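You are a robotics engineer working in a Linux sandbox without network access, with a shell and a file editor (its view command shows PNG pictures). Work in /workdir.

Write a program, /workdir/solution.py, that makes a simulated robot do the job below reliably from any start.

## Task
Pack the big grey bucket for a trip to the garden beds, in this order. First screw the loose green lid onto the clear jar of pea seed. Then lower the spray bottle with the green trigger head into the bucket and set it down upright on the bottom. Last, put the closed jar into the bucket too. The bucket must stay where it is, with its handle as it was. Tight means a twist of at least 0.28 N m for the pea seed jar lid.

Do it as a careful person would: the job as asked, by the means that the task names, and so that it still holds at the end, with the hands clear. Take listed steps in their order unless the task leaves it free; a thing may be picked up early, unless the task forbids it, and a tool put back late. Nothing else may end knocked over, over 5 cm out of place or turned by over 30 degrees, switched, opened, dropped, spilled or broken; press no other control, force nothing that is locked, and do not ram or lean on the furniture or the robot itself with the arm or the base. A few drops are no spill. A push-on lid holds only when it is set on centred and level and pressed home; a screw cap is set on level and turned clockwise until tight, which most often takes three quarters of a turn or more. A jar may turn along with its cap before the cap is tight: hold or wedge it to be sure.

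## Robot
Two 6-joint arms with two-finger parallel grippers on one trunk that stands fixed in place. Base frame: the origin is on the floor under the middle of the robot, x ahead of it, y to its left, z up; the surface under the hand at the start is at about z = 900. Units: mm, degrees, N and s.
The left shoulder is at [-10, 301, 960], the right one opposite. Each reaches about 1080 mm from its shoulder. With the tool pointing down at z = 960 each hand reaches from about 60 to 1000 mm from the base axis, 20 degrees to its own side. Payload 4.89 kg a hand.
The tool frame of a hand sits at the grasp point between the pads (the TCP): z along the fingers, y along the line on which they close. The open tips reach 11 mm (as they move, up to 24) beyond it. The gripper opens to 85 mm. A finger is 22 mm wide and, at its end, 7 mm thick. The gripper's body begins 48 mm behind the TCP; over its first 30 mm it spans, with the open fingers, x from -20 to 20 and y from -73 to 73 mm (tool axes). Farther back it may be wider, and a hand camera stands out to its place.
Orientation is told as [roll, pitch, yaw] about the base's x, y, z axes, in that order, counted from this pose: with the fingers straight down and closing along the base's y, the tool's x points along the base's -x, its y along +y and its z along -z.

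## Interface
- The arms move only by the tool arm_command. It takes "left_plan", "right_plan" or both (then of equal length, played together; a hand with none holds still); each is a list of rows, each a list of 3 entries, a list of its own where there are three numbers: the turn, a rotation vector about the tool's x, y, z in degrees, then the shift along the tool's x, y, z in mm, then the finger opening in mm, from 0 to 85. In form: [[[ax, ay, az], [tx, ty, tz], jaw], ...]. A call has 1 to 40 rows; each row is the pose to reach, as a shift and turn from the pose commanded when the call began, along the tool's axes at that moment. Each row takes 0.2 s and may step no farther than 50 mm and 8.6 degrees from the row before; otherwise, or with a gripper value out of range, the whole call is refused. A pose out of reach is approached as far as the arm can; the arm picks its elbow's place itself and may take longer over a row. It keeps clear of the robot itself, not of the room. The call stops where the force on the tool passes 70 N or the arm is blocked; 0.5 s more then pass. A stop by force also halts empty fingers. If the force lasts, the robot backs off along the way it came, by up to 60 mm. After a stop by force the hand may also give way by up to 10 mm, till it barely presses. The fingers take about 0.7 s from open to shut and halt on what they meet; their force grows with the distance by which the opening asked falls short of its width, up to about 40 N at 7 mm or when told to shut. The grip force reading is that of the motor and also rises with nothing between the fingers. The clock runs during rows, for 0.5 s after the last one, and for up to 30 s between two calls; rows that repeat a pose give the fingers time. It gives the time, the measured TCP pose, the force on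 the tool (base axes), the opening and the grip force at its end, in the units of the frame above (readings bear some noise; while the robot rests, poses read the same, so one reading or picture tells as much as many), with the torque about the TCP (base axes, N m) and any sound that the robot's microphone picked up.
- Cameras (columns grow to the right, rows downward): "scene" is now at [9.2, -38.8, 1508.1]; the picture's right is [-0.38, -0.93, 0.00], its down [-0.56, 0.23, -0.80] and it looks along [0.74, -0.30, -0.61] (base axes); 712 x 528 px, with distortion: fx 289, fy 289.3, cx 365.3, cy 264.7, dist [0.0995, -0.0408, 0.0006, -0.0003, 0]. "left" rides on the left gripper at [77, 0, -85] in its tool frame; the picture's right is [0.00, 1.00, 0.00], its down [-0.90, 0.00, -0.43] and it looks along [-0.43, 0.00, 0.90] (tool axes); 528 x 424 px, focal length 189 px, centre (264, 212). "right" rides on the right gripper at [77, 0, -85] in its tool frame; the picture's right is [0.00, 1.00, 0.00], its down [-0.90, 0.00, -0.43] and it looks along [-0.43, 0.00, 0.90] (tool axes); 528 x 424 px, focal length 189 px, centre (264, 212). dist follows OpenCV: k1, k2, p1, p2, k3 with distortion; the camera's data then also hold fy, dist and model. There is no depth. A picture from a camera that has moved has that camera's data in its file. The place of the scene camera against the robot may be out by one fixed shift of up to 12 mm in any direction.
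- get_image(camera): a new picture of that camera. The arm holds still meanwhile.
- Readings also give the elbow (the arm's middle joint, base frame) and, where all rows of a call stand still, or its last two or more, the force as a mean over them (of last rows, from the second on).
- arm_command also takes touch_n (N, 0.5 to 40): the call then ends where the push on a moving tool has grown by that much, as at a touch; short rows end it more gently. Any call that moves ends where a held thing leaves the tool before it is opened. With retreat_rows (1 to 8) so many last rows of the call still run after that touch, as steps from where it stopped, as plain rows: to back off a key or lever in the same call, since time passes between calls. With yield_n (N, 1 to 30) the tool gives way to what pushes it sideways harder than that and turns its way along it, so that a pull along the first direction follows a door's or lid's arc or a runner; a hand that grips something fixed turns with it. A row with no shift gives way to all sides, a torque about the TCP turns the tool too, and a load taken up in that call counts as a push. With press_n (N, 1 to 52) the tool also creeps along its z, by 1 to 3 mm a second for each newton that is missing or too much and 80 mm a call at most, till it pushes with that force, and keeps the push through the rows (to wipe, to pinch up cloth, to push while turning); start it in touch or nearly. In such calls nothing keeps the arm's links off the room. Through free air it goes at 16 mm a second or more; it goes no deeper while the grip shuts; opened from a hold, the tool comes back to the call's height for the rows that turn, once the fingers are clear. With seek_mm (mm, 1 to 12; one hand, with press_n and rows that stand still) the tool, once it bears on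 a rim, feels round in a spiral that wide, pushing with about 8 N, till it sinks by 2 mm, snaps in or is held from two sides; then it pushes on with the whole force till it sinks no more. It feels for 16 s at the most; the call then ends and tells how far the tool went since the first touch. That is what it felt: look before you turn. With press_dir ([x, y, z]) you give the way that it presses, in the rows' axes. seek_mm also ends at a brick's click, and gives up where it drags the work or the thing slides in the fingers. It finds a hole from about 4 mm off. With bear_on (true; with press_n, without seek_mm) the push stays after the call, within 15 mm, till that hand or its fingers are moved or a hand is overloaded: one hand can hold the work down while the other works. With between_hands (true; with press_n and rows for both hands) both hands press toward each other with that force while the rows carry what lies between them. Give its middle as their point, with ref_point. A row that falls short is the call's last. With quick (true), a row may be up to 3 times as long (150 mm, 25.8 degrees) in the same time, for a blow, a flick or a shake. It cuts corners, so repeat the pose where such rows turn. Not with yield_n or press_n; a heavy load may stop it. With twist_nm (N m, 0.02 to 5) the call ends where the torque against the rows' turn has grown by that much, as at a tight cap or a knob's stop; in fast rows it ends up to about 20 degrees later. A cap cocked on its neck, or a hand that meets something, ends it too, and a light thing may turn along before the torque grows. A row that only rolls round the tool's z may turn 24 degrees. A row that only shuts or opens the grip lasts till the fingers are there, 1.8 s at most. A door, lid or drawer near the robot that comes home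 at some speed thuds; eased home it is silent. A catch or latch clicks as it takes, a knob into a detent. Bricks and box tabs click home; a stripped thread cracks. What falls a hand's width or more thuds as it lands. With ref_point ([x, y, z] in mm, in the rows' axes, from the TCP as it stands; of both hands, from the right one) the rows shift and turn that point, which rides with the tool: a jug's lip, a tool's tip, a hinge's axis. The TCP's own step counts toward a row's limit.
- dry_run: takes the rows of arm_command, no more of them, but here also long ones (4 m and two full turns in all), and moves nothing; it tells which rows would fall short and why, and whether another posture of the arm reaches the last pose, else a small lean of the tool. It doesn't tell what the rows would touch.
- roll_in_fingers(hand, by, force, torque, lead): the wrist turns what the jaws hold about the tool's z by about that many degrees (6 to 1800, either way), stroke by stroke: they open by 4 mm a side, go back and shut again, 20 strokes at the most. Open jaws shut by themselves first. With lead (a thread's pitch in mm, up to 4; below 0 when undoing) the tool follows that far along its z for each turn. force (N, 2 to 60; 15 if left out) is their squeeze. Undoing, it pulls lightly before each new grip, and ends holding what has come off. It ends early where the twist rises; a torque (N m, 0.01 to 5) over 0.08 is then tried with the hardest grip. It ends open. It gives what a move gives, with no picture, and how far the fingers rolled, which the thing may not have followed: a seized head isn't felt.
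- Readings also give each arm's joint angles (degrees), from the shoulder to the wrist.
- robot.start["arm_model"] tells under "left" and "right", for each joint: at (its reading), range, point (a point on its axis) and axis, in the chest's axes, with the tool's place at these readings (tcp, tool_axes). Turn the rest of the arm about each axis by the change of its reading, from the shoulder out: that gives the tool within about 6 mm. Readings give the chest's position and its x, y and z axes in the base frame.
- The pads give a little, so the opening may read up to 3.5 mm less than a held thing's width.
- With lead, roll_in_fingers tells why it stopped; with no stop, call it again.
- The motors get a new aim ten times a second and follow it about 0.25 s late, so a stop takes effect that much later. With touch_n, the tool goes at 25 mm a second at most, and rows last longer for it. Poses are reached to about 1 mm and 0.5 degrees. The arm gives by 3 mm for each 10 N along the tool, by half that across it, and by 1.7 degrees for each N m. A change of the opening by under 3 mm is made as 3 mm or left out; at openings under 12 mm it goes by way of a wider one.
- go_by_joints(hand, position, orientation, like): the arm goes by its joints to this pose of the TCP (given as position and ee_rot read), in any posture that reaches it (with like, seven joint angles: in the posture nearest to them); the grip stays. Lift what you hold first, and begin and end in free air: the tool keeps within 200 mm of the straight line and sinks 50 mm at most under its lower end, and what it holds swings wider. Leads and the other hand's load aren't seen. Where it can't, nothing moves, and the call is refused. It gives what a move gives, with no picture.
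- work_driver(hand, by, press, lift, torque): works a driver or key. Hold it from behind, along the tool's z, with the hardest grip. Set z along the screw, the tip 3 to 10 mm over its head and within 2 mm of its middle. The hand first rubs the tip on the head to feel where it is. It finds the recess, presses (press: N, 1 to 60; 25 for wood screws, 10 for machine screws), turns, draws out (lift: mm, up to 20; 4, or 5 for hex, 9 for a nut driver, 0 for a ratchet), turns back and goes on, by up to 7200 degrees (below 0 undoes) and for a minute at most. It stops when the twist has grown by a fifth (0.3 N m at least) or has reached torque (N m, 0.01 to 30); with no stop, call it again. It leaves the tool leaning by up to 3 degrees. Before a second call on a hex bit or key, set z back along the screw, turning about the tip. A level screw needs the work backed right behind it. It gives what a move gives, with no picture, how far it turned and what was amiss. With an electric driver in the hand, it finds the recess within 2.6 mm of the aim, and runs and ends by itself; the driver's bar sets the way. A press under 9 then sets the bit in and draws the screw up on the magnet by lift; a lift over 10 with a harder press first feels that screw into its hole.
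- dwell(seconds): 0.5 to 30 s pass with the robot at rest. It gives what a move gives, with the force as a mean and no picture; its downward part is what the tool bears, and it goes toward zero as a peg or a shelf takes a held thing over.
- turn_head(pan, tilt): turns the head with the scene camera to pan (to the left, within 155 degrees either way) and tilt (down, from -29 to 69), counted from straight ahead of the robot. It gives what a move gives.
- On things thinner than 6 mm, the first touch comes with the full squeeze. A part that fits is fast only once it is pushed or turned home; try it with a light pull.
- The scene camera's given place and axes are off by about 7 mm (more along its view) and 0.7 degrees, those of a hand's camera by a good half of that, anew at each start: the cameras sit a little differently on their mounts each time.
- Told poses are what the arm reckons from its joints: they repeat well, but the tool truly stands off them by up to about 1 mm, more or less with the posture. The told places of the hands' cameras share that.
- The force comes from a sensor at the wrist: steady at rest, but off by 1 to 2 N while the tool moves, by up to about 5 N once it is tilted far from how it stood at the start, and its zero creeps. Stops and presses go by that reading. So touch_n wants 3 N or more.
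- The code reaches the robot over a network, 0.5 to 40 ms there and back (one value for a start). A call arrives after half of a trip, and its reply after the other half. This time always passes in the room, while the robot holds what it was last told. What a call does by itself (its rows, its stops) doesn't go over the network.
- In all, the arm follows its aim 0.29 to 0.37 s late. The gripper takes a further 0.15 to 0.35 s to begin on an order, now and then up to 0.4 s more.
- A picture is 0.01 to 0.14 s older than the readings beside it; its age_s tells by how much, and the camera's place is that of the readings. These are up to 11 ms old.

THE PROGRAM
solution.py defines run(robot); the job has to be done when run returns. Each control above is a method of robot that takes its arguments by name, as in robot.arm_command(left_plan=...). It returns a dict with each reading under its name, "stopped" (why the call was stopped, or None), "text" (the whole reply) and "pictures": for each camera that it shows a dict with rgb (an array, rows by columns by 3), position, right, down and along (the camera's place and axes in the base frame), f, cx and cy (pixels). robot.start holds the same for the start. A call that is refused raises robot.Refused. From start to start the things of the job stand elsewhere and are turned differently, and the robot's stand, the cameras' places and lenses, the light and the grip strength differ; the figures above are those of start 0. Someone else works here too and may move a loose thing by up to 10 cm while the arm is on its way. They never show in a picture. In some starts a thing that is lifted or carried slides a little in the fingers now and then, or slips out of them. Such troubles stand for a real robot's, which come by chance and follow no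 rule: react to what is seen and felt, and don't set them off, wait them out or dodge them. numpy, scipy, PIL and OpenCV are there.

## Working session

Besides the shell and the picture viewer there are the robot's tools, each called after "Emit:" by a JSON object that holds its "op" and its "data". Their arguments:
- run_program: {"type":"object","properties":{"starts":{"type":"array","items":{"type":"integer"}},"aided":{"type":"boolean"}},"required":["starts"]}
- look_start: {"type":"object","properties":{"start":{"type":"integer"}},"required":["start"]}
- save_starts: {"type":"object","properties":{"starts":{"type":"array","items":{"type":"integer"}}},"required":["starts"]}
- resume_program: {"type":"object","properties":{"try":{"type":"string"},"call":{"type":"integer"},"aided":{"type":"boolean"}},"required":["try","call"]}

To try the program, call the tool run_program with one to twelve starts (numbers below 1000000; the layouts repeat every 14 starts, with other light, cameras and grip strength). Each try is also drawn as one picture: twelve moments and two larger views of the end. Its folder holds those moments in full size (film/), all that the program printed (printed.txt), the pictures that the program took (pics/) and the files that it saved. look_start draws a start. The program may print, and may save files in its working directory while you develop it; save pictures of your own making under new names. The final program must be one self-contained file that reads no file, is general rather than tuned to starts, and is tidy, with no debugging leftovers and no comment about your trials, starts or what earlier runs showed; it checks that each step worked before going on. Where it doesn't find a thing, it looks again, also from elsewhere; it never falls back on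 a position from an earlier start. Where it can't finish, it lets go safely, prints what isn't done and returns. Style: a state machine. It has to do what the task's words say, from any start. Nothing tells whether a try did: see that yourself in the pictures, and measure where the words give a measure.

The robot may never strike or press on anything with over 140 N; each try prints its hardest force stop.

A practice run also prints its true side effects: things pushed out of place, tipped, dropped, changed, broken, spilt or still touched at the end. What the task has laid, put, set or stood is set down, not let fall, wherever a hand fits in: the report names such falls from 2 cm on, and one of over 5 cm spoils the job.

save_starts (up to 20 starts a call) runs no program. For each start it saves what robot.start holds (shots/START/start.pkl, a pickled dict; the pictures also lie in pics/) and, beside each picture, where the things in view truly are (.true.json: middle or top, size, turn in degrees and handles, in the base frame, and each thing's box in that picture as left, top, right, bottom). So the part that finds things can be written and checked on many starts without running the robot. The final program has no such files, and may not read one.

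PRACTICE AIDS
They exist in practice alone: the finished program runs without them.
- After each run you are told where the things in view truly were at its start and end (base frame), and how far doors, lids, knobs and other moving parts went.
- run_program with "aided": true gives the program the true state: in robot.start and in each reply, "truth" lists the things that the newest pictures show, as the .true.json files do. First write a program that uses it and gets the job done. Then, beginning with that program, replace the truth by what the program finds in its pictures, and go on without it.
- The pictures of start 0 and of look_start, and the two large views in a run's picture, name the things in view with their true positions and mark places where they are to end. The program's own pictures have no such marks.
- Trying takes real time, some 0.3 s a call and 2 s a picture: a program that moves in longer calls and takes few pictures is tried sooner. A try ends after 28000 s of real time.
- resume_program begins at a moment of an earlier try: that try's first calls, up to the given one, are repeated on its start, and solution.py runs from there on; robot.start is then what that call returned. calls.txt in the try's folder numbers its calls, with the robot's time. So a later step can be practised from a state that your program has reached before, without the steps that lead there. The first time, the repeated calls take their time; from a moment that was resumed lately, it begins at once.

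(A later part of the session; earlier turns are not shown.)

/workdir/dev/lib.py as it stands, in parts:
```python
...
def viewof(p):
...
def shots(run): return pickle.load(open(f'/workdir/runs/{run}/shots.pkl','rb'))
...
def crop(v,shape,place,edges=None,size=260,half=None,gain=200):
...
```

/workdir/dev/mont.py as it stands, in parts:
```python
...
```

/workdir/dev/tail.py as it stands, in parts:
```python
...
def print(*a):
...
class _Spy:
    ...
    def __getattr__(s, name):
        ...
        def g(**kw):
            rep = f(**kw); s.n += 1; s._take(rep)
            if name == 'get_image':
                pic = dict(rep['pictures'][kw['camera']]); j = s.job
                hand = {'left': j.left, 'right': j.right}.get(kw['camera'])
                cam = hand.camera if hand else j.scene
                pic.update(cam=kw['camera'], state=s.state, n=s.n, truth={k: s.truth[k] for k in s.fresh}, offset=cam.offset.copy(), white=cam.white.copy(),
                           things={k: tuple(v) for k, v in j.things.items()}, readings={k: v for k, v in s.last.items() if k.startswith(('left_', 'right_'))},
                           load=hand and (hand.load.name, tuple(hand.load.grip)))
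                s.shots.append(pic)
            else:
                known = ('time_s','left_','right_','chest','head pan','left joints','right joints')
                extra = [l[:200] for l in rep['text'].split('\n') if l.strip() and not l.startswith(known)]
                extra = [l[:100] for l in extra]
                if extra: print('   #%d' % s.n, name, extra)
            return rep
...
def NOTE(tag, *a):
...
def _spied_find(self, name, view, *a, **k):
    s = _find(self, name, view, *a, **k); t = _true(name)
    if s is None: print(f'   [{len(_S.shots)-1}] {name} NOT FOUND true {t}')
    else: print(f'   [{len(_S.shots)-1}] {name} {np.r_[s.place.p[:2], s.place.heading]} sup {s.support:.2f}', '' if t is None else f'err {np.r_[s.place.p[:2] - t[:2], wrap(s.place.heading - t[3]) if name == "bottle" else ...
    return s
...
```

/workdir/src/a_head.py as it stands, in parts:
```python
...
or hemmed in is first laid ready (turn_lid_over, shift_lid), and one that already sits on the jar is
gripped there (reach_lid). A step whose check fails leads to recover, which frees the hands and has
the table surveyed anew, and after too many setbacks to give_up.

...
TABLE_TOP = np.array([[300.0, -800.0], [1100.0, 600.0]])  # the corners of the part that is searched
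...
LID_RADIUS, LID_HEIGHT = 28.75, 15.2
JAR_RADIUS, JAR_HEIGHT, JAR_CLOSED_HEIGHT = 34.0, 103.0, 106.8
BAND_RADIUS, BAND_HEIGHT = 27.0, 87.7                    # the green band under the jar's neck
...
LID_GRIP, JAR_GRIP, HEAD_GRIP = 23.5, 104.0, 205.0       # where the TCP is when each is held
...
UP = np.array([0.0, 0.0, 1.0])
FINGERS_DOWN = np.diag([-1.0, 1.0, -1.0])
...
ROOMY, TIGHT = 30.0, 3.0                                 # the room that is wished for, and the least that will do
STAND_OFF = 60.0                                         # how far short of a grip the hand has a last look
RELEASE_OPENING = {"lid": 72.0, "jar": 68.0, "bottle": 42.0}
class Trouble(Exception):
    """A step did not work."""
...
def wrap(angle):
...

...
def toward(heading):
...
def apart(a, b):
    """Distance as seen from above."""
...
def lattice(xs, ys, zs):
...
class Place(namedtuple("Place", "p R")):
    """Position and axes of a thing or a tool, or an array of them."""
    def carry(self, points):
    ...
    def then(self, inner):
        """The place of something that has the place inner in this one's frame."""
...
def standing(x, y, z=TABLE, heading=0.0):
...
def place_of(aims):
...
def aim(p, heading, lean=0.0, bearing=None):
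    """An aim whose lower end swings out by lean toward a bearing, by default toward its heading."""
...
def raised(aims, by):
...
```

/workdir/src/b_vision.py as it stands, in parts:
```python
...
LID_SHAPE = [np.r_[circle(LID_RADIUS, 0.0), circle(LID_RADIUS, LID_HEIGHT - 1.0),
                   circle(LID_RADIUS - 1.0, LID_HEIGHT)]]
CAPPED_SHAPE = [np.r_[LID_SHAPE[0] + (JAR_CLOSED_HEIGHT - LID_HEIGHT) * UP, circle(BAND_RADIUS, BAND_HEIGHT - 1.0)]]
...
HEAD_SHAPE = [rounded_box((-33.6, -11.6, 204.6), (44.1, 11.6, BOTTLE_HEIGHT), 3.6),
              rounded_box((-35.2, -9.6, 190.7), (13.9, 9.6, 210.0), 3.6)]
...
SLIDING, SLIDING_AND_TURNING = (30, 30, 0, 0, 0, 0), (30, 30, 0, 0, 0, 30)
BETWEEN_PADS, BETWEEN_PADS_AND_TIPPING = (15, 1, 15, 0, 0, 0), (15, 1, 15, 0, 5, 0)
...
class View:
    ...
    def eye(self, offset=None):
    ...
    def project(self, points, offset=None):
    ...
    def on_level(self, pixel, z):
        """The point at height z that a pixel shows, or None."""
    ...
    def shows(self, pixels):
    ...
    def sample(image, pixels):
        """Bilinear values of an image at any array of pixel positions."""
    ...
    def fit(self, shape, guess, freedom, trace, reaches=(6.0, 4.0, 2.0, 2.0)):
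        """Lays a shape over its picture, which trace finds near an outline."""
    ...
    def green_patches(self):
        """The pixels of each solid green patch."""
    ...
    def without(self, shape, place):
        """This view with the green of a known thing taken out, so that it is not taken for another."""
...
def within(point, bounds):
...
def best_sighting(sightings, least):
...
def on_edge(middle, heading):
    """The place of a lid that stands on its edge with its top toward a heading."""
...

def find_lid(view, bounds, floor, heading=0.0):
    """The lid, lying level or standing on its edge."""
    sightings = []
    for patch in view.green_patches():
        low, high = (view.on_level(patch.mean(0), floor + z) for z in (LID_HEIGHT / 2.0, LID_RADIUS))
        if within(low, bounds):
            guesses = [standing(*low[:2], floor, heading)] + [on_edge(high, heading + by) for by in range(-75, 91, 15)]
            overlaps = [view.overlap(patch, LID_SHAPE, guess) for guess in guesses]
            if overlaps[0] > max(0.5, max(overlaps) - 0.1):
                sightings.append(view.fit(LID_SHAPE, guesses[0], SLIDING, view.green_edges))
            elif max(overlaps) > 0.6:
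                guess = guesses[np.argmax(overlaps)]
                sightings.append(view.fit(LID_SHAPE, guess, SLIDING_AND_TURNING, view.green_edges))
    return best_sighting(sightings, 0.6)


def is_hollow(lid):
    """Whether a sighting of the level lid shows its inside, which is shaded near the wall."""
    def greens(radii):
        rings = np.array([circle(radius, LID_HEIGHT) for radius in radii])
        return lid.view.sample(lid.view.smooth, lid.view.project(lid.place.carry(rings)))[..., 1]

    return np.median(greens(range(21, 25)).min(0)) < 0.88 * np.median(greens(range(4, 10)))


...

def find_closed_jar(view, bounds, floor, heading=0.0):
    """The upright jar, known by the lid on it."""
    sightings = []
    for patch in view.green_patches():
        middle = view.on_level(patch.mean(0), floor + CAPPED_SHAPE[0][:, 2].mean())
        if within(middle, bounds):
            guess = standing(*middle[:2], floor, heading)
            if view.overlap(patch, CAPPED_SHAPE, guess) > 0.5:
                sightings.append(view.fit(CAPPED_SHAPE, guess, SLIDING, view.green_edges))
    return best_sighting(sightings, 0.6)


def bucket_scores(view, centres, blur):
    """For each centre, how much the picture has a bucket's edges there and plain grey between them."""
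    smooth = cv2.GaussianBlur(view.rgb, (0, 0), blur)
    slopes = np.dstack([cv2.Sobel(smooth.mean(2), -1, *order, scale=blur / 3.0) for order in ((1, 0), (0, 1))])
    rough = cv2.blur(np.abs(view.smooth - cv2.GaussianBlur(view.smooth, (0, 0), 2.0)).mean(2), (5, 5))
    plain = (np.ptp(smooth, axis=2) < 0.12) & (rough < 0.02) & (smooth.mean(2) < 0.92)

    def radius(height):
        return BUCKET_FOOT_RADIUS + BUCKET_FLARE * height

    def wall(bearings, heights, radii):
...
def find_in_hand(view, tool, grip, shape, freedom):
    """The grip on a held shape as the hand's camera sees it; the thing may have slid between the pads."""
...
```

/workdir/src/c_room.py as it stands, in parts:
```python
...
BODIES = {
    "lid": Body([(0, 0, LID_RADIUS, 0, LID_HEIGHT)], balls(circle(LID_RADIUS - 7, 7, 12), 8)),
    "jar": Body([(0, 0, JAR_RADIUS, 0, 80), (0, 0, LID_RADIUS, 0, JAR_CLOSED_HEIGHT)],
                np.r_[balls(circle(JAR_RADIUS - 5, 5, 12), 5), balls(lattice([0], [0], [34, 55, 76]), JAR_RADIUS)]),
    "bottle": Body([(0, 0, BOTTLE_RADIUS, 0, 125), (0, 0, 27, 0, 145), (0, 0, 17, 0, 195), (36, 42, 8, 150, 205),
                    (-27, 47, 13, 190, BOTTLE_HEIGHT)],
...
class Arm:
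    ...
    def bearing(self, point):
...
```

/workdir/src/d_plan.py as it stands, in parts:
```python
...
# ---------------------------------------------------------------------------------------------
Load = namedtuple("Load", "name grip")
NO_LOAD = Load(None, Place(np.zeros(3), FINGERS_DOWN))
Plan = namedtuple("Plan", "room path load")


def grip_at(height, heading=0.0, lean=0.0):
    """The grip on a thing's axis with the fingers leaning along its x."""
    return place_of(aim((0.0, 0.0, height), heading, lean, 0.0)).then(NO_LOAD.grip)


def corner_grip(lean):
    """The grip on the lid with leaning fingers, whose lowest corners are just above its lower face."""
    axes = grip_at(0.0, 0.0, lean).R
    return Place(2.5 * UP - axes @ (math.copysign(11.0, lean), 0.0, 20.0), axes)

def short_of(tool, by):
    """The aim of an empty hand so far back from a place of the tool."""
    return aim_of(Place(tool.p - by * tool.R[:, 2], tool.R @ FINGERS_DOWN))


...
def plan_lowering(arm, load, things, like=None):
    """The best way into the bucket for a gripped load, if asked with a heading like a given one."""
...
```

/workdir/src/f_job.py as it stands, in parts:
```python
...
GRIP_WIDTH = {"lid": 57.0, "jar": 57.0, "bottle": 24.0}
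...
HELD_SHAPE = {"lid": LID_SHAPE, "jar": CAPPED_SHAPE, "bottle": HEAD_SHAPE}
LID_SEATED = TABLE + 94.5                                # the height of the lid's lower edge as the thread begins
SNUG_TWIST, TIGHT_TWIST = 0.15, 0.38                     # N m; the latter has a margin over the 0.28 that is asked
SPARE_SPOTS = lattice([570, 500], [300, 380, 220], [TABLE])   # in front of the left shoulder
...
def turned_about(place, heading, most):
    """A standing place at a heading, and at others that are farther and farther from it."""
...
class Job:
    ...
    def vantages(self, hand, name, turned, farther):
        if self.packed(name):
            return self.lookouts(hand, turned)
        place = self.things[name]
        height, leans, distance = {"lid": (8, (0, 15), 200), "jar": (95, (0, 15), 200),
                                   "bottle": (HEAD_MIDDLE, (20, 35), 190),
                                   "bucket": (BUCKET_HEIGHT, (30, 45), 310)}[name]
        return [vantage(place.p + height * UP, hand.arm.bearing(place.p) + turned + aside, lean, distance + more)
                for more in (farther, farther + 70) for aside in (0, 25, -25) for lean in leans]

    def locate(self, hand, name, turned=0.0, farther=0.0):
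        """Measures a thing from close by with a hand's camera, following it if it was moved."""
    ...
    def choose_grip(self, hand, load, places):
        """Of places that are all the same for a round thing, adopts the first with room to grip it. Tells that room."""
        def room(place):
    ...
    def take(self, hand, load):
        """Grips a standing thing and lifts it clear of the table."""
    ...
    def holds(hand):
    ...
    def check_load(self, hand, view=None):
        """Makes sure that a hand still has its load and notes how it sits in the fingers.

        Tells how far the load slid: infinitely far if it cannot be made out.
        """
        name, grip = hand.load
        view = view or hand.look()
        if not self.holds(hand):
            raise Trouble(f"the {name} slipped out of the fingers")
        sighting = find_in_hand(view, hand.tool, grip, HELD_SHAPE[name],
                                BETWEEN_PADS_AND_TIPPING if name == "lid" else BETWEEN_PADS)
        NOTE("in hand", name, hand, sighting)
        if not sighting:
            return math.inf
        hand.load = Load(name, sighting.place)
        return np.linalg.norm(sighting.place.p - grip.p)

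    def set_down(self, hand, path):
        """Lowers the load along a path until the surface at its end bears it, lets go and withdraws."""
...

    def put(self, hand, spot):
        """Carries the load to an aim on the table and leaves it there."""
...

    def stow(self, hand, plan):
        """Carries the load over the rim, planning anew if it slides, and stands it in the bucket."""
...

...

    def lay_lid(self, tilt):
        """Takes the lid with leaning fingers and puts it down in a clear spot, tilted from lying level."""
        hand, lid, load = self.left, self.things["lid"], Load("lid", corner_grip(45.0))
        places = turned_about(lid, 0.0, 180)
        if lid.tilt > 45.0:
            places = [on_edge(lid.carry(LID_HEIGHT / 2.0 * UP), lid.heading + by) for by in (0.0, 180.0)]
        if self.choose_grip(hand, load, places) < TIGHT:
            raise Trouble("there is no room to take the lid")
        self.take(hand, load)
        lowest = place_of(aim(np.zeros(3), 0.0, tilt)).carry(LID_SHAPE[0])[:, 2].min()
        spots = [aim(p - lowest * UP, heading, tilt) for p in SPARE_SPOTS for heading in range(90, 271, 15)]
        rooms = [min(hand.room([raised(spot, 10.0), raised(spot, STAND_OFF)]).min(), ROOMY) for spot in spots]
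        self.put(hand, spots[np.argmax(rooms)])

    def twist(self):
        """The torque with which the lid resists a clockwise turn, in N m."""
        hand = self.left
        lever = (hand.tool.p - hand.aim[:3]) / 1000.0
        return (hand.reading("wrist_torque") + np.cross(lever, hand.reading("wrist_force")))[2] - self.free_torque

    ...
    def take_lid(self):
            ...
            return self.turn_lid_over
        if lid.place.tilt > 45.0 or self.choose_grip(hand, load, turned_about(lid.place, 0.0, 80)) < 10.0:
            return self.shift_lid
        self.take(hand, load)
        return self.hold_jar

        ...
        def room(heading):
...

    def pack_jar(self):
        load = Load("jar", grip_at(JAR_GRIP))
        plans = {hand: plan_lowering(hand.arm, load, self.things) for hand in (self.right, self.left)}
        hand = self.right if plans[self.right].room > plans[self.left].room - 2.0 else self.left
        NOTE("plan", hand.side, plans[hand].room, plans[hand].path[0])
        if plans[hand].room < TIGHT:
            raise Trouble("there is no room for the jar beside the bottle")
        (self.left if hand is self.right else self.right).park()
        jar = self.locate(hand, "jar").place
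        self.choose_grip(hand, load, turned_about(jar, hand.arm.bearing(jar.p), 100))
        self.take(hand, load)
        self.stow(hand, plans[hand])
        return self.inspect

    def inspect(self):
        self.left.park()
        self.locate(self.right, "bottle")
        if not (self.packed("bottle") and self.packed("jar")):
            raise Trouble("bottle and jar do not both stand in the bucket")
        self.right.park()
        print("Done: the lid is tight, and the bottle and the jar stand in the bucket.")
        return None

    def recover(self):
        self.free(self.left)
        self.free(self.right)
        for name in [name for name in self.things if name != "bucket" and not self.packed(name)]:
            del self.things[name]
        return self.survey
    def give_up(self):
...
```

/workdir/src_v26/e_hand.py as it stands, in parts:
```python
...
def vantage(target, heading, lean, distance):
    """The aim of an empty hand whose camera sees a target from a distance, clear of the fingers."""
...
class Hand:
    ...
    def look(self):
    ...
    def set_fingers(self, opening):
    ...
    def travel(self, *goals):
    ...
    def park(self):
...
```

View /tmp/lying.png

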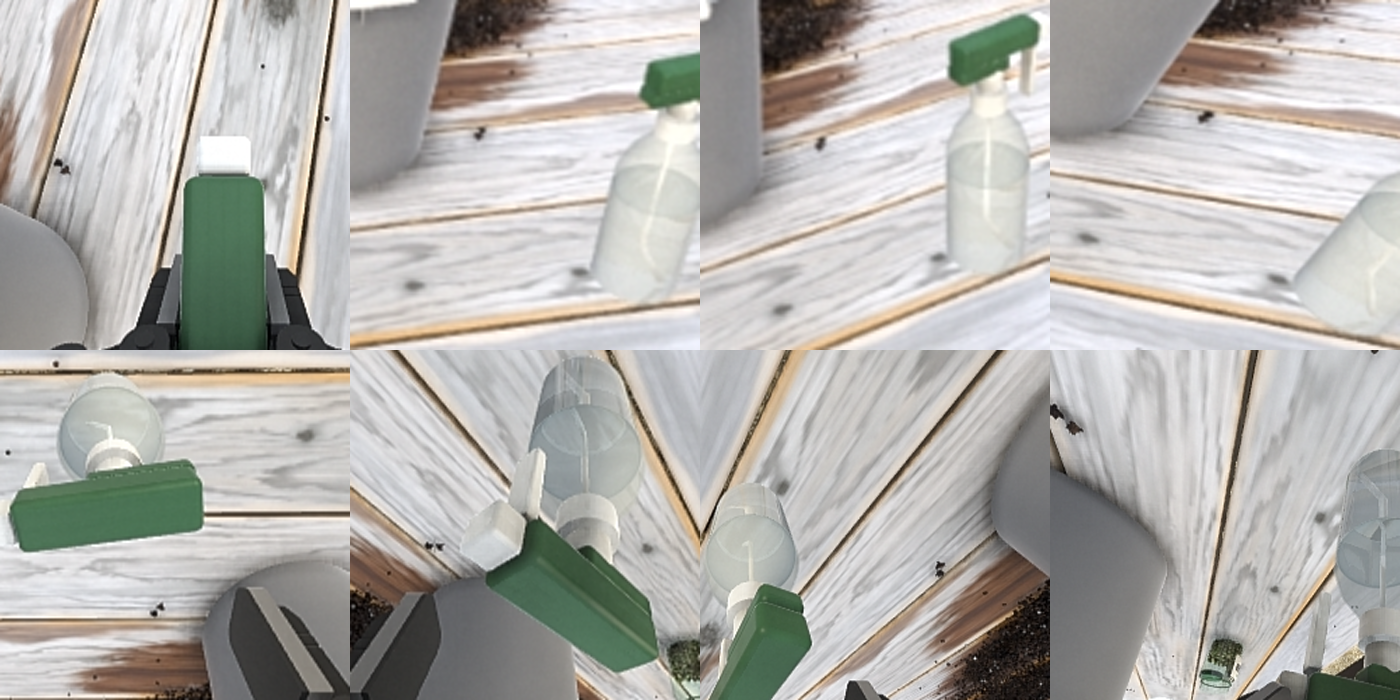

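```bash
cd /workdir && cat dev/stub.py; grep -n "GRIP_WIDTH\|APPROACH_OPENING\|HELD_SHAPE\|RELEASE_OPENING\|Load(\|on_edge\|LID_GRIP\|JAR_GRIP\|HEAD_GRIP" src/*.py | cut -c1-170; du -sh runs; ls runs/*/shots.pkl | wc -l
```

```text
"""Kinematic stand-in for the robot with perfect sight: checks the planning only."""
exec(open('/workdir/dev/lib.py').read())
import traceback
LIDS=dict(enumerate([(600,180),(600,180),(650,230),(600,180),(600,230),(600,230),(600,280),(650,280),(600,180),(550,230),(550,280),(550,230),(600,180),(550,280)]))
class Refused(Exception): pass
class Fake:
    Refused=Refused
    def __init__(s,start,T):
        s.start=start; s.T=T; s.n=0; s.t=0; s.job=None; s.worst={}
        s.arm={h:Arm(start,h) for h in ('left','right')}; s.flip=dict(left=False,right=False); s.gap=dict(left=85.,right=85.)
        s.tool={h:Place(np.array(start[h+'_position']),Rotation.from_euler('xyz',start[h+'_ee_rot'],degrees=True).as_matrix()@FINGERS_DOWN) for h in s.arm}
        s.held=dict(left=None,right=None); s.twist=0; s.turned=0
    def rep(s,stopped=None):
        r=dict(stopped=stopped,text='',pictures=s.start['pictures']); s.n+=1
        for h,t in s.tool.items():
            r[h+'_position']=t.p.tolist(); r[h+'_ee_rot']=Rotation.from_matrix(t.R@FINGERS_DOWN).as_euler('xyz',degrees=True).tolist()
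            r[h+'_finger_gap']=s.gap[h]; r[h+'_joint angles']=s.arm[h].solve(t,s.flip[h])[0].tolist()
            r[h+'_wrist_torque']=[0,0,s.twist*(-1 if h=='right' else 1)]; r[h+'_wrist_force']=[0,0,0]
        return r
    def get_image(s,camera): return s.rep()
    def turn_head(s,**k): return s.rep()
    def go_by_joints(s,hand,position,orientation,like):
        s.tool[hand]=Place(np.array(position),Rotation.from_euler('xyz',orientation,degrees=True).as_matrix()@FINGERS_DOWN); s.flip[hand]=like[5]<0; return s.rep()
    def arm_command(s,left_plan=None,right_plan=None,**k):
        h='left' if left_plan else 'right'; rows=left_plan or right_plan; t0=s.tool[h]; assert len(rows)<=40
        pa=0; pw=np.zeros(3); pd=np.zeros(3); q0=s.arm[h].solve(t0,s.flip[h])[0]
        for w,d,g in rows:
            assert np.linalg.norm(np.subtract(d,pd))<=50 and np.linalg.norm(np.subtract(w,pw))<=8.6,(w,pw,d,pd); pw,pd=w,d; s.t+=0.2
            t=t0.then(Place(np.array(d),turn(w,1.0))); q,spare,_=s.arm[h].solve(t,s.flip[h])
            if spare<0 or abs(q[6])>175 or abs(q[6]-q0[6])>90: return s.rep()
            q0=q; s.tool[h]=t
            if s.held[h]:
                name,grip=s.held[h]; s.T[name]=t.then(grip.inverse())
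                if 'ref_point' in k:
                    da=np.linalg.norm(w)-pa; pa=np.linalg.norm(w); s.turned+=da; s.tool[h]=Place(t.p-UP*0.011*da,t.R); t0=Place(t0.p-UP*0.011*da,t0.R)
                    s.twist=max(0,s.turned-250)*0.019; s.T['lid']=standing(*s.T['jar'].p[:2],991.6)
                    if s.twist>k.get('twist_nm',9): return s.rep('the torque grew')
                elif 'touch_n' in k:
                    floor=994.5 if name=='lid' and apart(s.T['lid'].p,s.T['jar'].p)<30 else 904 if apart(s.T[name].p,s.T['bucket'].p)<100 else 900
                    if s.T[name].p[2]<floor+0.5: return s.rep('touch')
            if g>0: s.gap[h]=g; s.held[h]=None
            elif s.gap[h] not in (57.,24.,67.6):
                name=min([n for n in s.T if n!='bucket'],key=lambda n:apart(s.T[n].p,t.p)+(0 if n!='lid' else 5 if h=='right' or s.twist else -5))
                if s.flip[h]: s.gap[h]=67.6
                else: s.gap[h]=24. if name=='bottle' else 57.; s.held[h]=(name,s.T[name].inverse().then(t))
                if name=='jar' and not s.flip[h]: s.T.pop('lid',None)
        return s.rep()
def NOTE(tag,*a):
    if tag=='state': F.state=a[0]
    if tag=='plan': F.plans.append([round(float(x),1) if isinstance(x,float) else x for x in a if not isinstance(x,np.ndarray)])
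    if VERBOSE and tag not in('in hand','twist'): print('  ',tag,*[x for x in a if not isinstance(x,Job)])
def _find(self,name,view,*a,**k):
    P=F.T[name]; return Sighting(standing(*P.p,P.heading if name=='bottle' else self.things[name].heading if name in self.things else 0),1.0,view,None)
Job.find=_find
View.__init__=lambda s,p,c: None
View.adjust=lambda s,e,p,f,k: p
View.fit=lambda s,sh,g,*a: Sighting(g,1.0,s,None)
Camera.__init__=lambda s,p: None
def is_hollow(l): return False
def calibrate(c,S): return S[-1].place
def find_in_hand(view,tool,grip,*a): return Sighting(grip,1.0,view,None)
View.without=lambda s,*a: s
def trial(s,jitter=0,seed=0,verbose=False):
    global F,VERBOSE; VERBOSE=verbose
    T=layout(s); T['lid']=standing(*LIDS.get(s%14,(600,180))); rng=np.random.default_rng(seed*100+s); what=''
    if jitter:
        R=dict(jar=34,lid=29,bottle=57,bucket=150)
        while True:
            n=rng.choice(['jar','bottle','lid','jar','bottle','bucket'][:5+(jitter>1)]); d=rng.uniform(50,100)*toward(rng.uniform(0,360)); p=T[n].p+d
            if p[0]>385 and all(apart(p,T[m].p)>R[n]+R[m]+25 for m in T if m!=n): break
        T[n]=standing(*p,T[n].heading+rng.uniform(-40,40)); what=f'{n} {p[:2]}'
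    F=Fake(start_of(s),T); F.plans=[]; job=Job(F); t=time.time()
    global print
    F.said=[]; _p=print; print=lambda *a,**k: (F.said.append(' '.join(map(str,a))), verbose and _p(*a))
    try: job.run(); res=' | '.join(F.said[:4])[:300] if not verbose and len(F.said)>1 else ''
    except Exception: res=F.state+' '+' '.join(l.strip() for l in traceback.format_exc().split('\n')[-14:] if l.startswith(('    self','    hand','Trouble','Ass','    sight')))[-260:] if not verbose else traceback.format_exc()
    print=_p
    print(s,seed,what,'calls',F.n,'cpu',round(time.time()-t),F.plans,res,flush=True)
if __name__=='__main__':
    if len(sys.argv)>4: trial(*map(int,sys.argv[1:4]),True)
    else:
        for seed in range(int(sys.argv[3])):
            for s in range(int(sys.argv[1]),14,2): trial(s,int(sys.argv[2]),seed)
src/a_head.py:37:LID_GRIP, JAR_GRIP, HEAD_GRIP = 23.5, 104.0, 205.0       # where the TCP is when each is held
src/a_head.py:47:RELEASE_OPENING = {"lid": 72.0, "jar": 68.0, "bottle": 42.0}
src/b_vision.py:232:def on_edge(middle, heading):
src/b_vision.py:243:            guesses = [standing(*low[:2], floor, heading)] + [on_edge(high, heading + by) for by in range(-75, 91, 15)]
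src/d_plan.py:7:NO_LOAD = Load(None, Place(np.zeros(3), FINGERS_DOWN))
src/d_plan.py:71:    room = room_along(arm, path, load, things, RELEASE_OPENING[load.name])
src/d_plan.py:93:        return Load("bottle", grip_at(HEAD_GRIP, camera, -lean if side else lean))
src/f_job.py:6:GRIP_WIDTH = {"lid": 57.0, "jar": 57.0, "bottle": 24.0}
src/f_job.py:7:APPROACH_OPENING = {"lid": 78.0, "jar": 78.0, "bottle": 60.0}
src/f_job.py:8:HELD_SHAPE = {"lid": LID_SHAPE, "jar": CAPPED_SHAPE, "bottle": HEAD_SHAPE}
src/f_job.py:139:        hand.set_fingers(APPROACH_OPENING[name])
src/f_job.py:144:        if abs(hand.gap - GRIP_WIDTH[name]) > 4.0:
src/f_job.py:153:        return hand.load.name is not None and abs(hand.gap - GRIP_WIDTH[hand.load.name]) < 6.0
src/f_job.py:164:        sighting = find_in_hand(view, hand.tool, grip, HELD_SHAPE[name],
src/f_job.py:169:        hand.load = Load(name, sighting.place)
src/f_job.py:182:        hand.set_fingers(RELEASE_OPENING[name])
src/f_job.py:219:            hand.set_fingers(RELEASE_OPENING.get(hand.load.name, 85.0))
src/f_job.py:229:        hand, lid, load = self.left, self.things["lid"], Load("lid", corner_grip(45.0))
src/f_job.py:232:            places = [on_edge(lid.carry(LID_HEIGHT / 2.0 * UP), lid.heading + by) for by in (0.0, 180.0)]
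src/f_job.py:265:        hand.set_fingers(RELEASE_OPENING["lid"])
src/f_job.py:266:        hand.load = Load("lid", grip_at(LID_GRIP))
src/f_job.py:310:        hand, load = self.left, Load("lid", grip_at(LID_GRIP))
src/f_job.py:375:        if np.linalg.norm(hand.load.grip.p - LID_GRIP * UP) > 3.0:
src/f_job.py:381:        hand.load = Load("lid", grip_at(LID_GRIP))
src/f_job.py:385:        hand.set_fingers(APPROACH_OPENING["lid"])
src/f_job.py:445:        load = Load("jar", grip_at(JAR_GRIP))
6.9G	runs
138
```

```bash
cd /workdir && rm -rf src_v28 && cp -r src src_v28 && python3 - <<'EOF'
def sub(path, old, new, n=1):
    s = open(path).read()
    assert s.count(old) == n, (path, old, s.count(old))
    open(path, 'w').write(s.replace(old, new))
def between(path, a, b, new):
    s = open(path).read(); i = s.index(a); j = s.index(b, i)
    open(path, 'w').write(s[:i] + new + s[j:])

A, B, D, F = 'src/a_head.py', 'src/b_vision.py', 'src/d_plan.py', 'src/f_job.py'
sub(A, 'RELEASE_OPENING = {"lid": 72.0, "jar": 68.0, "bottle": 42.0}\n', '')
sub(A, '''gripped there (reach_lid). A step whose check fails leads to recover, which frees the hands and has
the table surveyed anew, and after too many setbacks to give_up.''', '''gripped there (reach_lid). A closed jar that has fallen over is stood up again (stand_jar). A step
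whose check fails leads to recover, which frees the hands and has the table surveyed anew, and after
too many setbacks to give_up.''')

# ---- vision
between(B, 'def on_edge(middle, heading):', 'def is_hollow(lid):', '''def on_side(point, height, heading):
    """The place of a round thing that lies with its top toward a heading, from a point so high up on its axis."""
    return place_of(aim(point - height * toward(heading), heading, -90.0))


def sight_discs(view, bounds, floor, heading, shape, radius):
    """Sightings of the green disc of a thing of some radius, which may stand or lie on its side."""
    height, sightings = (shape[0][:, 2].min() + shape[0][:, 2].max()) / 2.0, []
    for patch in view.green_patches():
        upright, fallen = (view.on_level(patch.mean(0), floor + z) for z in (height, radius))
        if within(upright, bounds):
            guess = standing(*upright[:2], floor, heading)
            overlap = view.overlap(patch, shape, guess)
            if overlap > 0.5:
                sightings.append(view.fit(shape, guess, SLIDING, view.green_edges))
            guess = max((on_side(fallen, height, heading + by) for by in range(-75, 91, 15)),
                        key=lambda place: view.overlap(patch, shape, place))
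            if view.overlap(patch, shape, guess) > max(0.6, overlap + 0.05):
                sightings.append(view.fit(shape, guess, SLIDING_AND_TURNING, view.green_edges))
    return sightings


def find_lid(view, bounds, floor, heading=0.0):
    """The lid, lying level or standing on its edge."""
    return best_sighting(sight_discs(view, bounds, floor, heading, LID_SHAPE, LID_RADIUS), 0.6)


''')
between(B, 'def find_closed_jar(', 'def bucket_scores(', '''def find_closed_jar(view, bounds, floor, heading=0.0):
    """The jar, upright or fallen, known by the lid on it."""
    sightings = []
    for sighting in sight_discs(view, bounds, floor, heading, CAPPED_SHAPE, JAR_RADIUS):
        place, height = sighting.place, (BAND_HEIGHT - 1.0 + JAR_CLOSED_HEIGHT) / 2.0
        if place.tilt < 45.0:
            sightings.append(sighting)
        else:
            ways = place, on_side(place.carry(height * UP), height, place.heading + 180.0)
            evidence = [glass_evidence(view, way) for way in ways]
            if max(evidence) > 0.02:
                sightings.append(sighting._replace(place=ways[np.argmax(evidence)]))
    return best_sighting(sightings, 0.6)


def glass_evidence(view, jar):
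    """How green the picture is where the jar's tinted glass, its peas and its cream label should be."""
    pixels = view.project(jar.carry(lattice([0], range(-24, 25, 6), range(6, 67, 6))))
    return float(np.mean(view.sample(view.smooth, pixels) @ (-0.5, 1.0, -0.5) * view.shows(pixels)))


''')

# ---- loads
between(D, 'Load = namedtuple(', 'def grip_at(', '''Plan = namedtuple("Plan", "room path load")


class Load(namedtuple("Load", "name grip shape width approach release")):
    """A thing in a grip, with what the hand's camera sees of it and the openings on it, before and after."""

    def by(self, grip):
        return self._replace(grip=grip)


''')
sub(D, '''lean, 0.0)).then(NO_LOAD.grip)
''', '''lean, 0.0)).then(Place(np.zeros(3), FINGERS_DOWN))
''')
sub(D, '''def short_of(tool, by):''', '''def side_grip(lean):
    """The grip on the glass of the fallen jar, with the hand leaning from the vertical toward the lid."""
    return grip_at(70.0, 0.0, 90.0 - lean).then(Place(-5.0 * UP, np.eye(3)))


NO_LOAD = Load(None, grip_at(0.0), None, 0.0, 85.0, 85.0)
LID = Load("lid", grip_at(LID_GRIP), LID_SHAPE, 57.0, 78.0, 72.0)
JAR = Load("jar", grip_at(JAR_GRIP), CAPPED_SHAPE, 57.0, 78.0, 68.0)
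FALLEN_JAR = Load("jar", side_grip(45.0), None, 2.0 * JAR_RADIUS, 85.0, 85.0)
BOTTLE = Load("bottle", grip_at(HEAD_GRIP), HEAD_SHAPE, 24.0, 60.0, 42.0)


def short_of(tool, by):''')
sub(D, 'RELEASE_OPENING[load.name]', 'load.release')
sub(D, 'Load("bottle", grip_at(HEAD_GRIP, camera, -lean if side else lean))', 'BOTTLE.by(grip_at(HEAD_GRIP, camera, -lean if side else lean))')

between(F, 'GRIP_WIDTH = {', 'LID_SEATED =', '')
sub(F, 'APPROACH_OPENING[name]', 'load.approach')
sub(F, 'abs(hand.gap - GRIP_WIDTH[name])', 'abs(hand.gap - load.width)')
sub(F, 'GRIP_WIDTH[hand.load.name]', 'hand.load.width')
between(F, '        name, grip = hand.load\n', '    def set_down(', '''        load, view = hand.load, view or hand.look()
        if not self.holds(hand):
            raise Trouble(f"the {load.name} slipped out of the fingers")
        if load.shape is None:
            return 0.0
        sighting = find_in_hand(view, hand.tool, load.grip, load.shape,
                                BETWEEN_PADS_AND_TIPPING if load.name == "lid" else BETWEEN_PADS)
        NOTE("in hand", load.name, hand, sighting)
        if not sighting:
            return math.inf
        hand.load = load.by(sighting.place)
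        return np.linalg.norm(sighting.place.p - load.grip.p)

''')
sub(F, 'hand.set_fingers(RELEASE_OPENING[name])', 'hand.set_fingers(hand.load.release)')
sub(F, 'RELEASE_OPENING.get(hand.load.name, 85.0)', 'hand.load.release')
sub(F, 'RELEASE_OPENING["lid"]', 'LID.release')
sub(F, 'APPROACH_OPENING["lid"]', 'LID.approach')
sub(F, 'hand.load = Load("lid", grip_at(LID_GRIP))', 'hand.load = LID', 2)
between(F, '    def put(self, hand, spot):', '    def stow(', '''    def put(self, hand, *spots):
        """Carries the load to the first of some aims on the table that it can get to, and leaves it there."""
        hand.travel(*(raised(spot, STAND_OFF) for spot in spots))
        spot = min(spots, key=lambda s: apart(s, hand.aim) + abs(wrap(s[5] - hand.aim[5])))
        self.check_load(hand)
        self.set_down(hand, [spot])

    def put_aside(self, hand, load, tilt, headings):
        """Puts the load down, tilted from upright, in a spare spot with room for the hand in the given grip."""
        spheres = BODIES[load.name].balls
        lowest = np.min(place_of(aim(np.zeros(3), 0.0, tilt)).carry(spheres[:, :3])[:, 2] - spheres[:, 3])
        spots = [aim(p - lowest * UP, heading, tilt) for p in SPARE_SPOTS for heading in headings]
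        spots.sort(key=lambda spot: -min(hand.room([raised(spot, 10.0), raised(spot, STAND_OFF)], load).min(), ROOMY))
        self.put(hand, *spots[:10])

''')
between(F, '    def lay_lid(self, tilt):', '    def twist(self):', '''    def lay_lid(self, tilt):
        """Takes the lid with leaning fingers and puts it down in a clear spot, tilted from lying level."""
        hand, lid, load = self.left, self.things["lid"], LID.by(corner_grip(45.0))
        places = turned_about(lid, 0.0, 180)
        if lid.tilt > 45.0:
            places = [lid, on_side(lid.carry(LID_HEIGHT * UP), 0.0, lid.heading + 180.0)]
        if self.choose_grip(hand, load, places) < TIGHT:
            raise Trouble("there is no room to take the lid")
        self.take(hand, load)
        self.put_aside(hand, hand.load, tilt, range(90, 271, 15))

''')
sub(F, '''        hand, load = self.left, Load("lid", grip_at(LID_GRIP))
        lid = self.locate(hand, "lid")''', '''        hand = self.left
        lid = self.locate(hand, "lid")''')
sub(F, '''self.choose_grip(hand, load, turned_about(lid.place, 0.0, 80)) < 10.0:
            return self.shift_lid
        self.take(hand, load)''', '''self.choose_grip(hand, LID, turned_about(lid.place, 0.0, 80)) < 10.0:
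            return self.shift_lid
        self.take(hand, LID)''')
sub(F, 'np.linalg.norm(hand.load.grip.p - LID_GRIP * UP)', 'np.linalg.norm(hand.load.grip.p - LID.grip.p)')
sub(F, 'vantage(place.p + height * UP,', 'vantage(place.carry(height * UP),')
between(F, '    def pack_jar(self):', '    def inspect(self):', '''    def pack_jar(self):
        plans = {hand: plan_lowering(hand.arm, JAR, self.things) for hand in (self.right, self.left)}
        hand = self.right if plans[self.right].room > plans[self.left].room - 2.0 else self.left
        NOTE("plan", hand.side, plans[hand].room, plans[hand].path[0])
        if plans[hand].room < TIGHT:
            raise Trouble("there is no room for the jar beside the bottle")
        (self.left if hand is self.right else self.right).park()
        jar = self.locate(hand, "jar").place
        if jar.tilt > 45.0:
            return self.stand_jar
        self.choose_grip(hand, JAR, turned_about(jar, hand.arm.bearing(jar.p), 100))
        self.take(hand, JAR)
        self.stow(hand, plans[hand])
        return self.inspect

    def stand_jar(self):
        hand = self.left
        self.right.park()
        jar = self.locate(hand, "jar").place
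        for lean, tilt in ((45.0, 0.0), (0.0, -90.0)):   # with no room to lean, the hand first lays it in the open
            load = FALLEN_JAR.by(side_grip(lean))
            if jar.tilt > 45.0 and self.choose_grip(hand, load, [jar]) > TIGHT:
                self.take(hand, load)
                self.put_aside(hand, FALLEN_JAR, tilt, jar.heading + np.array([0, 20, -20, 40, -40, 60, -60]))
                return self.pack_jar
        raise Trouble("the jar cannot be taken from where it lies")

''')
EOF
python3 - <<'EOF'
s=open('/workdir/dev/tail.py').read()
s=s.replace("load=hand and (hand.load.name, tuple(hand.load.grip))","load=hand and (hand.load.name, tuple(hand.load.grip)), capped=j.capped")
s=s.replace("""{np.r_[s.place.p[:2], s.place.heading]} sup""","""{np.r_[s.place.p[:2], s.place.heading]}{' LYING' if s.place.tilt > 45 else ''} sup""")
s=s.replace("""f'err {np.r_[s.place.p[:2] - t[:2],""","""f'err {np.r_[s.place.carry(51.5 * UP * (name == "jar"))[:2] - t[:2],""")
open('/workdir/dev/tail.py','w').write(s)
EOF
cat > dev/regress.py <<'EOF'
"""Old against new finders for lid and closed jar on the recorded pictures."""
import sys,glob,pickle,re
def load(d):
    g={}
    for f in sorted(glob.glob(f'/workdir/{d}/*.py')): exec(compile(open(f).read(),f,'exec'),g)
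    return g
O,N=load('src_v28'),load('src'); np=N['np']; np.set_printoptions(suppress=True,precision=1,linewidth=200)
def view(G,p):
    c=G['Camera'].__new__(G['Camera']); c.offset=p['offset']; c.white=p['white']; return G['View'](p,c)
runs=sorted(sum((glob.glob(f'/workdir/runs/{r}_start*/shots.pkl') for r in sys.argv[2:]),[]))[int(sys.argv[1])::2]
tot=0
for f in runs:
    S=pickle.load(open(f,'rb')); log=open(f.replace('shots.pkl','log.txt')).read().split('\n'); capped=False
    for l in log:
        if l.startswith('== screw_lid'): capped=True
        m=re.match(r'\s+\[(\d+)\] (lid|jar) ',l)
        if not m or (m[2]=='jar' and not capped): continue
        p=S[int(m[1])]; name=m[2]; res=[]
        for G in (O,N):
            k=p['things'].get(name); k=k and G['Place'](*k); v=view(G,p)
            if not k and 'bottle' in p['things']: v=v.without(G['HEAD_SHAPE'],G['Place'](*p['things']['bottle']))
            inb=k and 'bucket' in p['things'] and G['apart'](k.p,p['things']['bucket'][0])<101
            res.append(G['find_lid' if name=='lid' else 'find_closed_jar'](v,G['region'](k and k.p),904. if inb else 900.,k.heading if k else 0.))
        o,n=res; tot+=1
        if (o is None)!=(n is None) or (o and (np.abs(o.place.p-n.place.p).max()>0.7 or abs(o.place.tilt-n.place.tilt)>1)):
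            t=p['truth'].get(name)
            print(f.split('/')[-2],m[1],p['cam'],p['state'],name,*[s and (N['aim_of'](s.place)[[0,1,2,5]],round(s.place.tilt),round(float(s.support),2)) for s in res],t and (t['centre'],t['tilt']),flush=True)
print(tot,'pictures')
EOF
(OMP_NUM_THREADS=1 python3 dev/regress.py 0 020 021 022 023 024 025 026 027 028 > /tmp/r0 2>&1 & OMP_NUM_THREADS=1 python3 dev/regress.py 1 020 021 022 023 024 025 026 027 028 > /tmp/r1 2>&1; wait); cat /tmp/r0 /tmp/r1 | sed 's/array//g' | cut -c1-200 | head -120
```

```text
028_start137 60 scene survey jar None (([391.4, -55.1, 934. , 107.8]), 90, 0.61) ([386.0, 13.0, 934.0], 90)
028_start137 62 scene survey jar None (([403.7, -42.6, 934. , 116.8]), 90, 0.84) ([386.0, 13.0, 934.0], 90)
028_start137 70 scene survey jar None (([391.7, -53.8, 934. , 110.5]), 90, 0.64) ([386.0, 13.0, 934.0], 90)
028_start137 71 scene survey jar None (([406. , -42.3, 934. , 118. ]), 90, 0.73) ([386.0, 13.0, 934.0], 90)
028_start137 78 scene survey jar None (([391.2, -55.1, 934. , 107.5]), 90, 0.63) ([386.0, 13.0, 934.0], 90)
028_start137 79 scene survey jar None (([393.1, -53.6, 934. , 111.5]), 90, 0.62) ([386.0, 13.0, 934.0], 90)
028_start137 80 scene survey jar None (([404.5, -42.8, 934. , 117.3]), 90, 0.78) ([386.0, 13.0, 934.0], 90)
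028_start137 89 scene survey jar None (([408.8, -41.2, 934. , 119.9]), 90, 0.86) ([386.0, 13.0, 934.0], 90)
028_start137 97 scene survey jar None (([391. , -54.2, 934. , 109.7]), 90, 0.61) ([386.0, 13.0, 934.0], 90)
028_start137 98 scene survey jar None (([408.4, -41.3, 934. , 119.7]), 90, 0.78) ([386.0, 13.0, 934.0], 90)
028_start137 106 scene survey jar None (([393. , -53.2, 934. , 111.3]), 90, 0.71) ([386.0, 13.0, 934.0], 90)
028_start137 107 scene survey jar None (([405.2, -42.2, 934. , 117.7]), 90, 0.83) ([386.0, 13.0, 934.0], 90)
028_start137 115 scene survey jar None (([391.2, -53.7, 934. , 110. ]), 90, 0.67) ([386.0, 13.0, 934.0], 90)
028_start137 116 scene survey jar None (([410.4, -40.5, 934. , 121. ]), 90, 0.9) ([386.0, 13.0, 934.0], 90)
028_start137 123 scene survey jar None (([405. , -42.7, 934. , 118.1]), 90, 0.67) ([386.0, 13.0, 934.0], 90)
028_start137 125 scene survey jar None (([405.6, -42.3, 934. , 118. ]), 90, 0.8) ([386.0, 13.0, 934.0], 90)
481 pictures
023_start81 29 right hold_jar jar (([438. , -71.4, 900. ,   0. ]), 0, 0.68) (([433.4, -73. , 900. ,   0. ]), 0, 0.89) ([434.0, -73.0, 951.0], 0)
028_start138 37 scene survey jar None (([529.3, -57.5, 934. , 128.1]), 90, 0.92) ([494.0, -15.0, 934.0], 90)
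028_start138 38 scene survey jar None (([529.4, -61.2, 934. , 127.2]), 90, 0.93) ([494.0, -15.0, 934.0], 90)
028_start138 39 scene survey jar None (([517.6, -58.5, 934. , 124.9]), 90, 0.92) ([494.0, -15.0, 934.0], 90)
028_start138 46 scene survey jar None (([527.5, -58.3, 934. , 126.9]), 90, 0.96) ([494.0, -15.0, 934.0], 90)
028_start138 47 scene survey jar None (([528.8, -61.5, 934. , 126.9]), 90, 0.84) ([494.0, -15.0, 934.0], 90)
028_start138 48 scene survey jar None (([517.7, -58.3, 934. , 125.1]), 90, 0.94) ([494.0, -15.0, 934.0], 90)
028_start138 55 scene survey jar None (([526.9, -58.5, 934. , 126.7]), 90, 0.96) ([494.0, -15.0, 934.0], 90)
028_start138 56 scene survey jar None (([531.6, -59.8, 934. , 128.7]), 90, 0.91) ([494.0, -15.0, 934.0], 90)
028_start138 57 scene survey jar None (([518.5, -58.1, 934. , 125.5]), 90, 0.92) ([494.0, -15.0, 934.0], 90)
028_start138 64 scene survey jar None (([530.8, -56.3, 934. , 129.3]), 90, 0.96) ([494.0, -15.0, 934.0], 90)
028_start138 65 scene survey jar None (([528.7, -61.3, 934. , 126.9]), 90, 0.86) ([494.0, -15.0, 934.0], 90)
028_start138 66 scene survey jar None (([518. , -58.5, 934. , 125. ]), 90, 0.9) ([494.0, -15.0, 934.0], 90)
028_start138 73 scene survey jar None (([528.7, -57.6, 934. , 127.8]), 90, 0.96) ([494.0, -15.0, 934.0], 90)
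028_start138 74 scene survey jar None (([529.2, -61.4, 934. , 126.8]), 90, 0.87) ([494.0, -15.0, 934.0], 90)
028_start138 75 scene survey jar None (([519.4, -57.6, 934. , 125.8]), 90, 0.94) ([494.0, -15.0, 934.0], 90)
028_start138 82 scene survey jar None (([529.3, -57.1, 934. , 128.3]), 90, 0.98) ([494.0, -15.0, 934.0], 90)
028_start138 83 scene survey jar None (([530.6, -60.3, 934. , 128.2]), 90, 0.91) ([494.0, -15.0, 934.0], 90)
028_start138 84 scene survey jar None (([516.8, -59. , 934. , 124.2]), 90, 0.92) ([494.0, -15.0, 934.0], 90)
028_start138 91 scene survey jar None (([531.5, -55.7, 934. , 129.9]), 90, 0.94) ([494.0, -15.0, 934.0], 90)
028_start138 92 scene survey jar None (([529.1, -61.4, 934. , 127. ]), 90, 0.89) ([494.0, -15.0, 934.0], 90)
028_start138 93 scene survey jar None (([517.4, -58.5, 934. , 124.8]), 90, 0.88) ([494.0, -15.0, 934.0], 90)
028_start138 100 scene survey jar None (([530.1, -56.8, 934. , 128.8]), 90, 0.92) ([494.0, -15.0, 934.0], 90)
028_start138 101 scene survey jar None (([530.7, -60.5, 934. , 128. ]), 90, 0.91) ([494.0, -15.0, 934.0], 90)
028_start138 102 scene survey jar None (([520.1, -57.2, 934. , 126.4]), 90, 0.98) ([494.0, -15.0, 934.0], 90)
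028_start138 109 scene survey jar None (([529.6, -57.2, 934. , 128.5]), 90, 0.94) ([494.0, -15.0, 934.0], 90)
028_start138 110 scene survey jar None (([527.8, -62.1, 934. , 126.1]), 90, 0.88) ([494.0, -15.0, 934.0], 90)
028_start138 111 scene survey jar None (([519.5, -57.5, 934. , 126.3]), 90, 0.92) ([494.0, -15.0, 934.0], 90)
028_start138 118 scene survey jar None (([530.1, -56.7, 934. , 128.9]), 90, 0.94) ([494.0, -15.0, 934.0], 90)
028_start138 119 scene survey jar None (([530.9, -60.1, 934. , 128.3]), 90, 0.89) ([494.0, -15.0, 934.0], 90)
028_start138 120 scene survey jar None (([519. , -57.9, 934. , 125.8]), 90, 0.86) ([494.0, -15.0, 934.0], 90)
569 pictures
```

```bash
cd /workdir && cat > dev/lyingfit.py <<'EOF'
exec(open('/workdir/dev/lib.py').read())
ims=[]
for run,idx in (('028_start137',(60,61,62,69,70,71)),('028_start138',(37,38,39,46,47,48))):
    S=shots(run)
    for i in idx:
        v=viewof(S[i]); out=[]
        ss=sight_discs(v,TABLE_TOP,900.,0.,CAPPED_SHAPE,JAR_RADIUS)
        ss=[s for s in ss if apart(s.place.carry(97*UP),S[i]['truth']['jar']['centre'])<120]
        for s in ss:
            h=96.75; ways=s.place,on_side(s.place.carry(h*UP),h,s.place.heading+180)
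            out.append((round(s.place.tilt),round(s.place.heading),round(float(s.support),2),[round(glass_evidence(v,w),3) for w in ways]))
        print(run,i,out)
        if ss:
            s=max(ss,key=lambda s:s.support); ims.append(crop(v,CAPPED_SHAPE,s.place,s.edges,230,26))
        else: ims.append(np.zeros((230,230,3),np.uint8))
cv2.imwrite('/tmp/f.png',np.vstack([np.hstack(ims[:6]),np.hstack(ims[6:])]))
EOF
python3 dev/lyingfit.py
```

```text
028_start137 60 [(90, -72, 0.61, [-0.008, 0.039])]
028_start137 61 [(90, -70, 0.57, [-0.009, 0.041]), (90, -71, 0.47, [-0.009, 0.041])]
028_start137 62 [(90, -62, 0.82, [-0.008, 0.039]), (90, -63, 0.84, [-0.008, 0.039])]
028_start137 69 [(90, -72, 0.55, [-0.009, 0.038]), (90, -72, 0.53, [-0.009, 0.038])]
028_start137 70 [(90, -69, 0.64, [-0.008, 0.04]), (90, -70, 0.64, [-0.008, 0.04])]
028_start137 71 [(90, -62, 0.73, [-0.009, 0.037])]
028_start138 37 [(0, 0, 0.0, [0.014, 0.016]), (90, -52, 0.92, [-0.006, 0.077]), (90, -52, 0.92, [-0.006, 0.077])]
028_start138 38 [(0, 0, 0.0, [0.013, 0.015]), (90, -53, 0.91, [-0.006, 0.076]), (90, -53, 0.93, [-0.006, 0.076])]
028_start138 39 [(0, 0, 0.0, [0.029, 0.014]), (90, -55, 0.92, [-0.007, 0.077])]
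028_start138 46 [(0, 0, 0.0, [0.013, 0.015]), (90, -53, 0.96, [-0.007, 0.076]), (90, -53, 0.96, [-0.007, 0.076])]
028_start138 47 [(0, 0, 0.35, [0.017, 0.019]), (90, -53, 0.84, [-0.006, 0.075])]
028_start138 48 [(0, 0, 0.0, [0.012, 0.016]), (90, -54, 0.92, [-0.007, 0.074]), (90, -55, 0.94, [-0.007, 0.075])]
```

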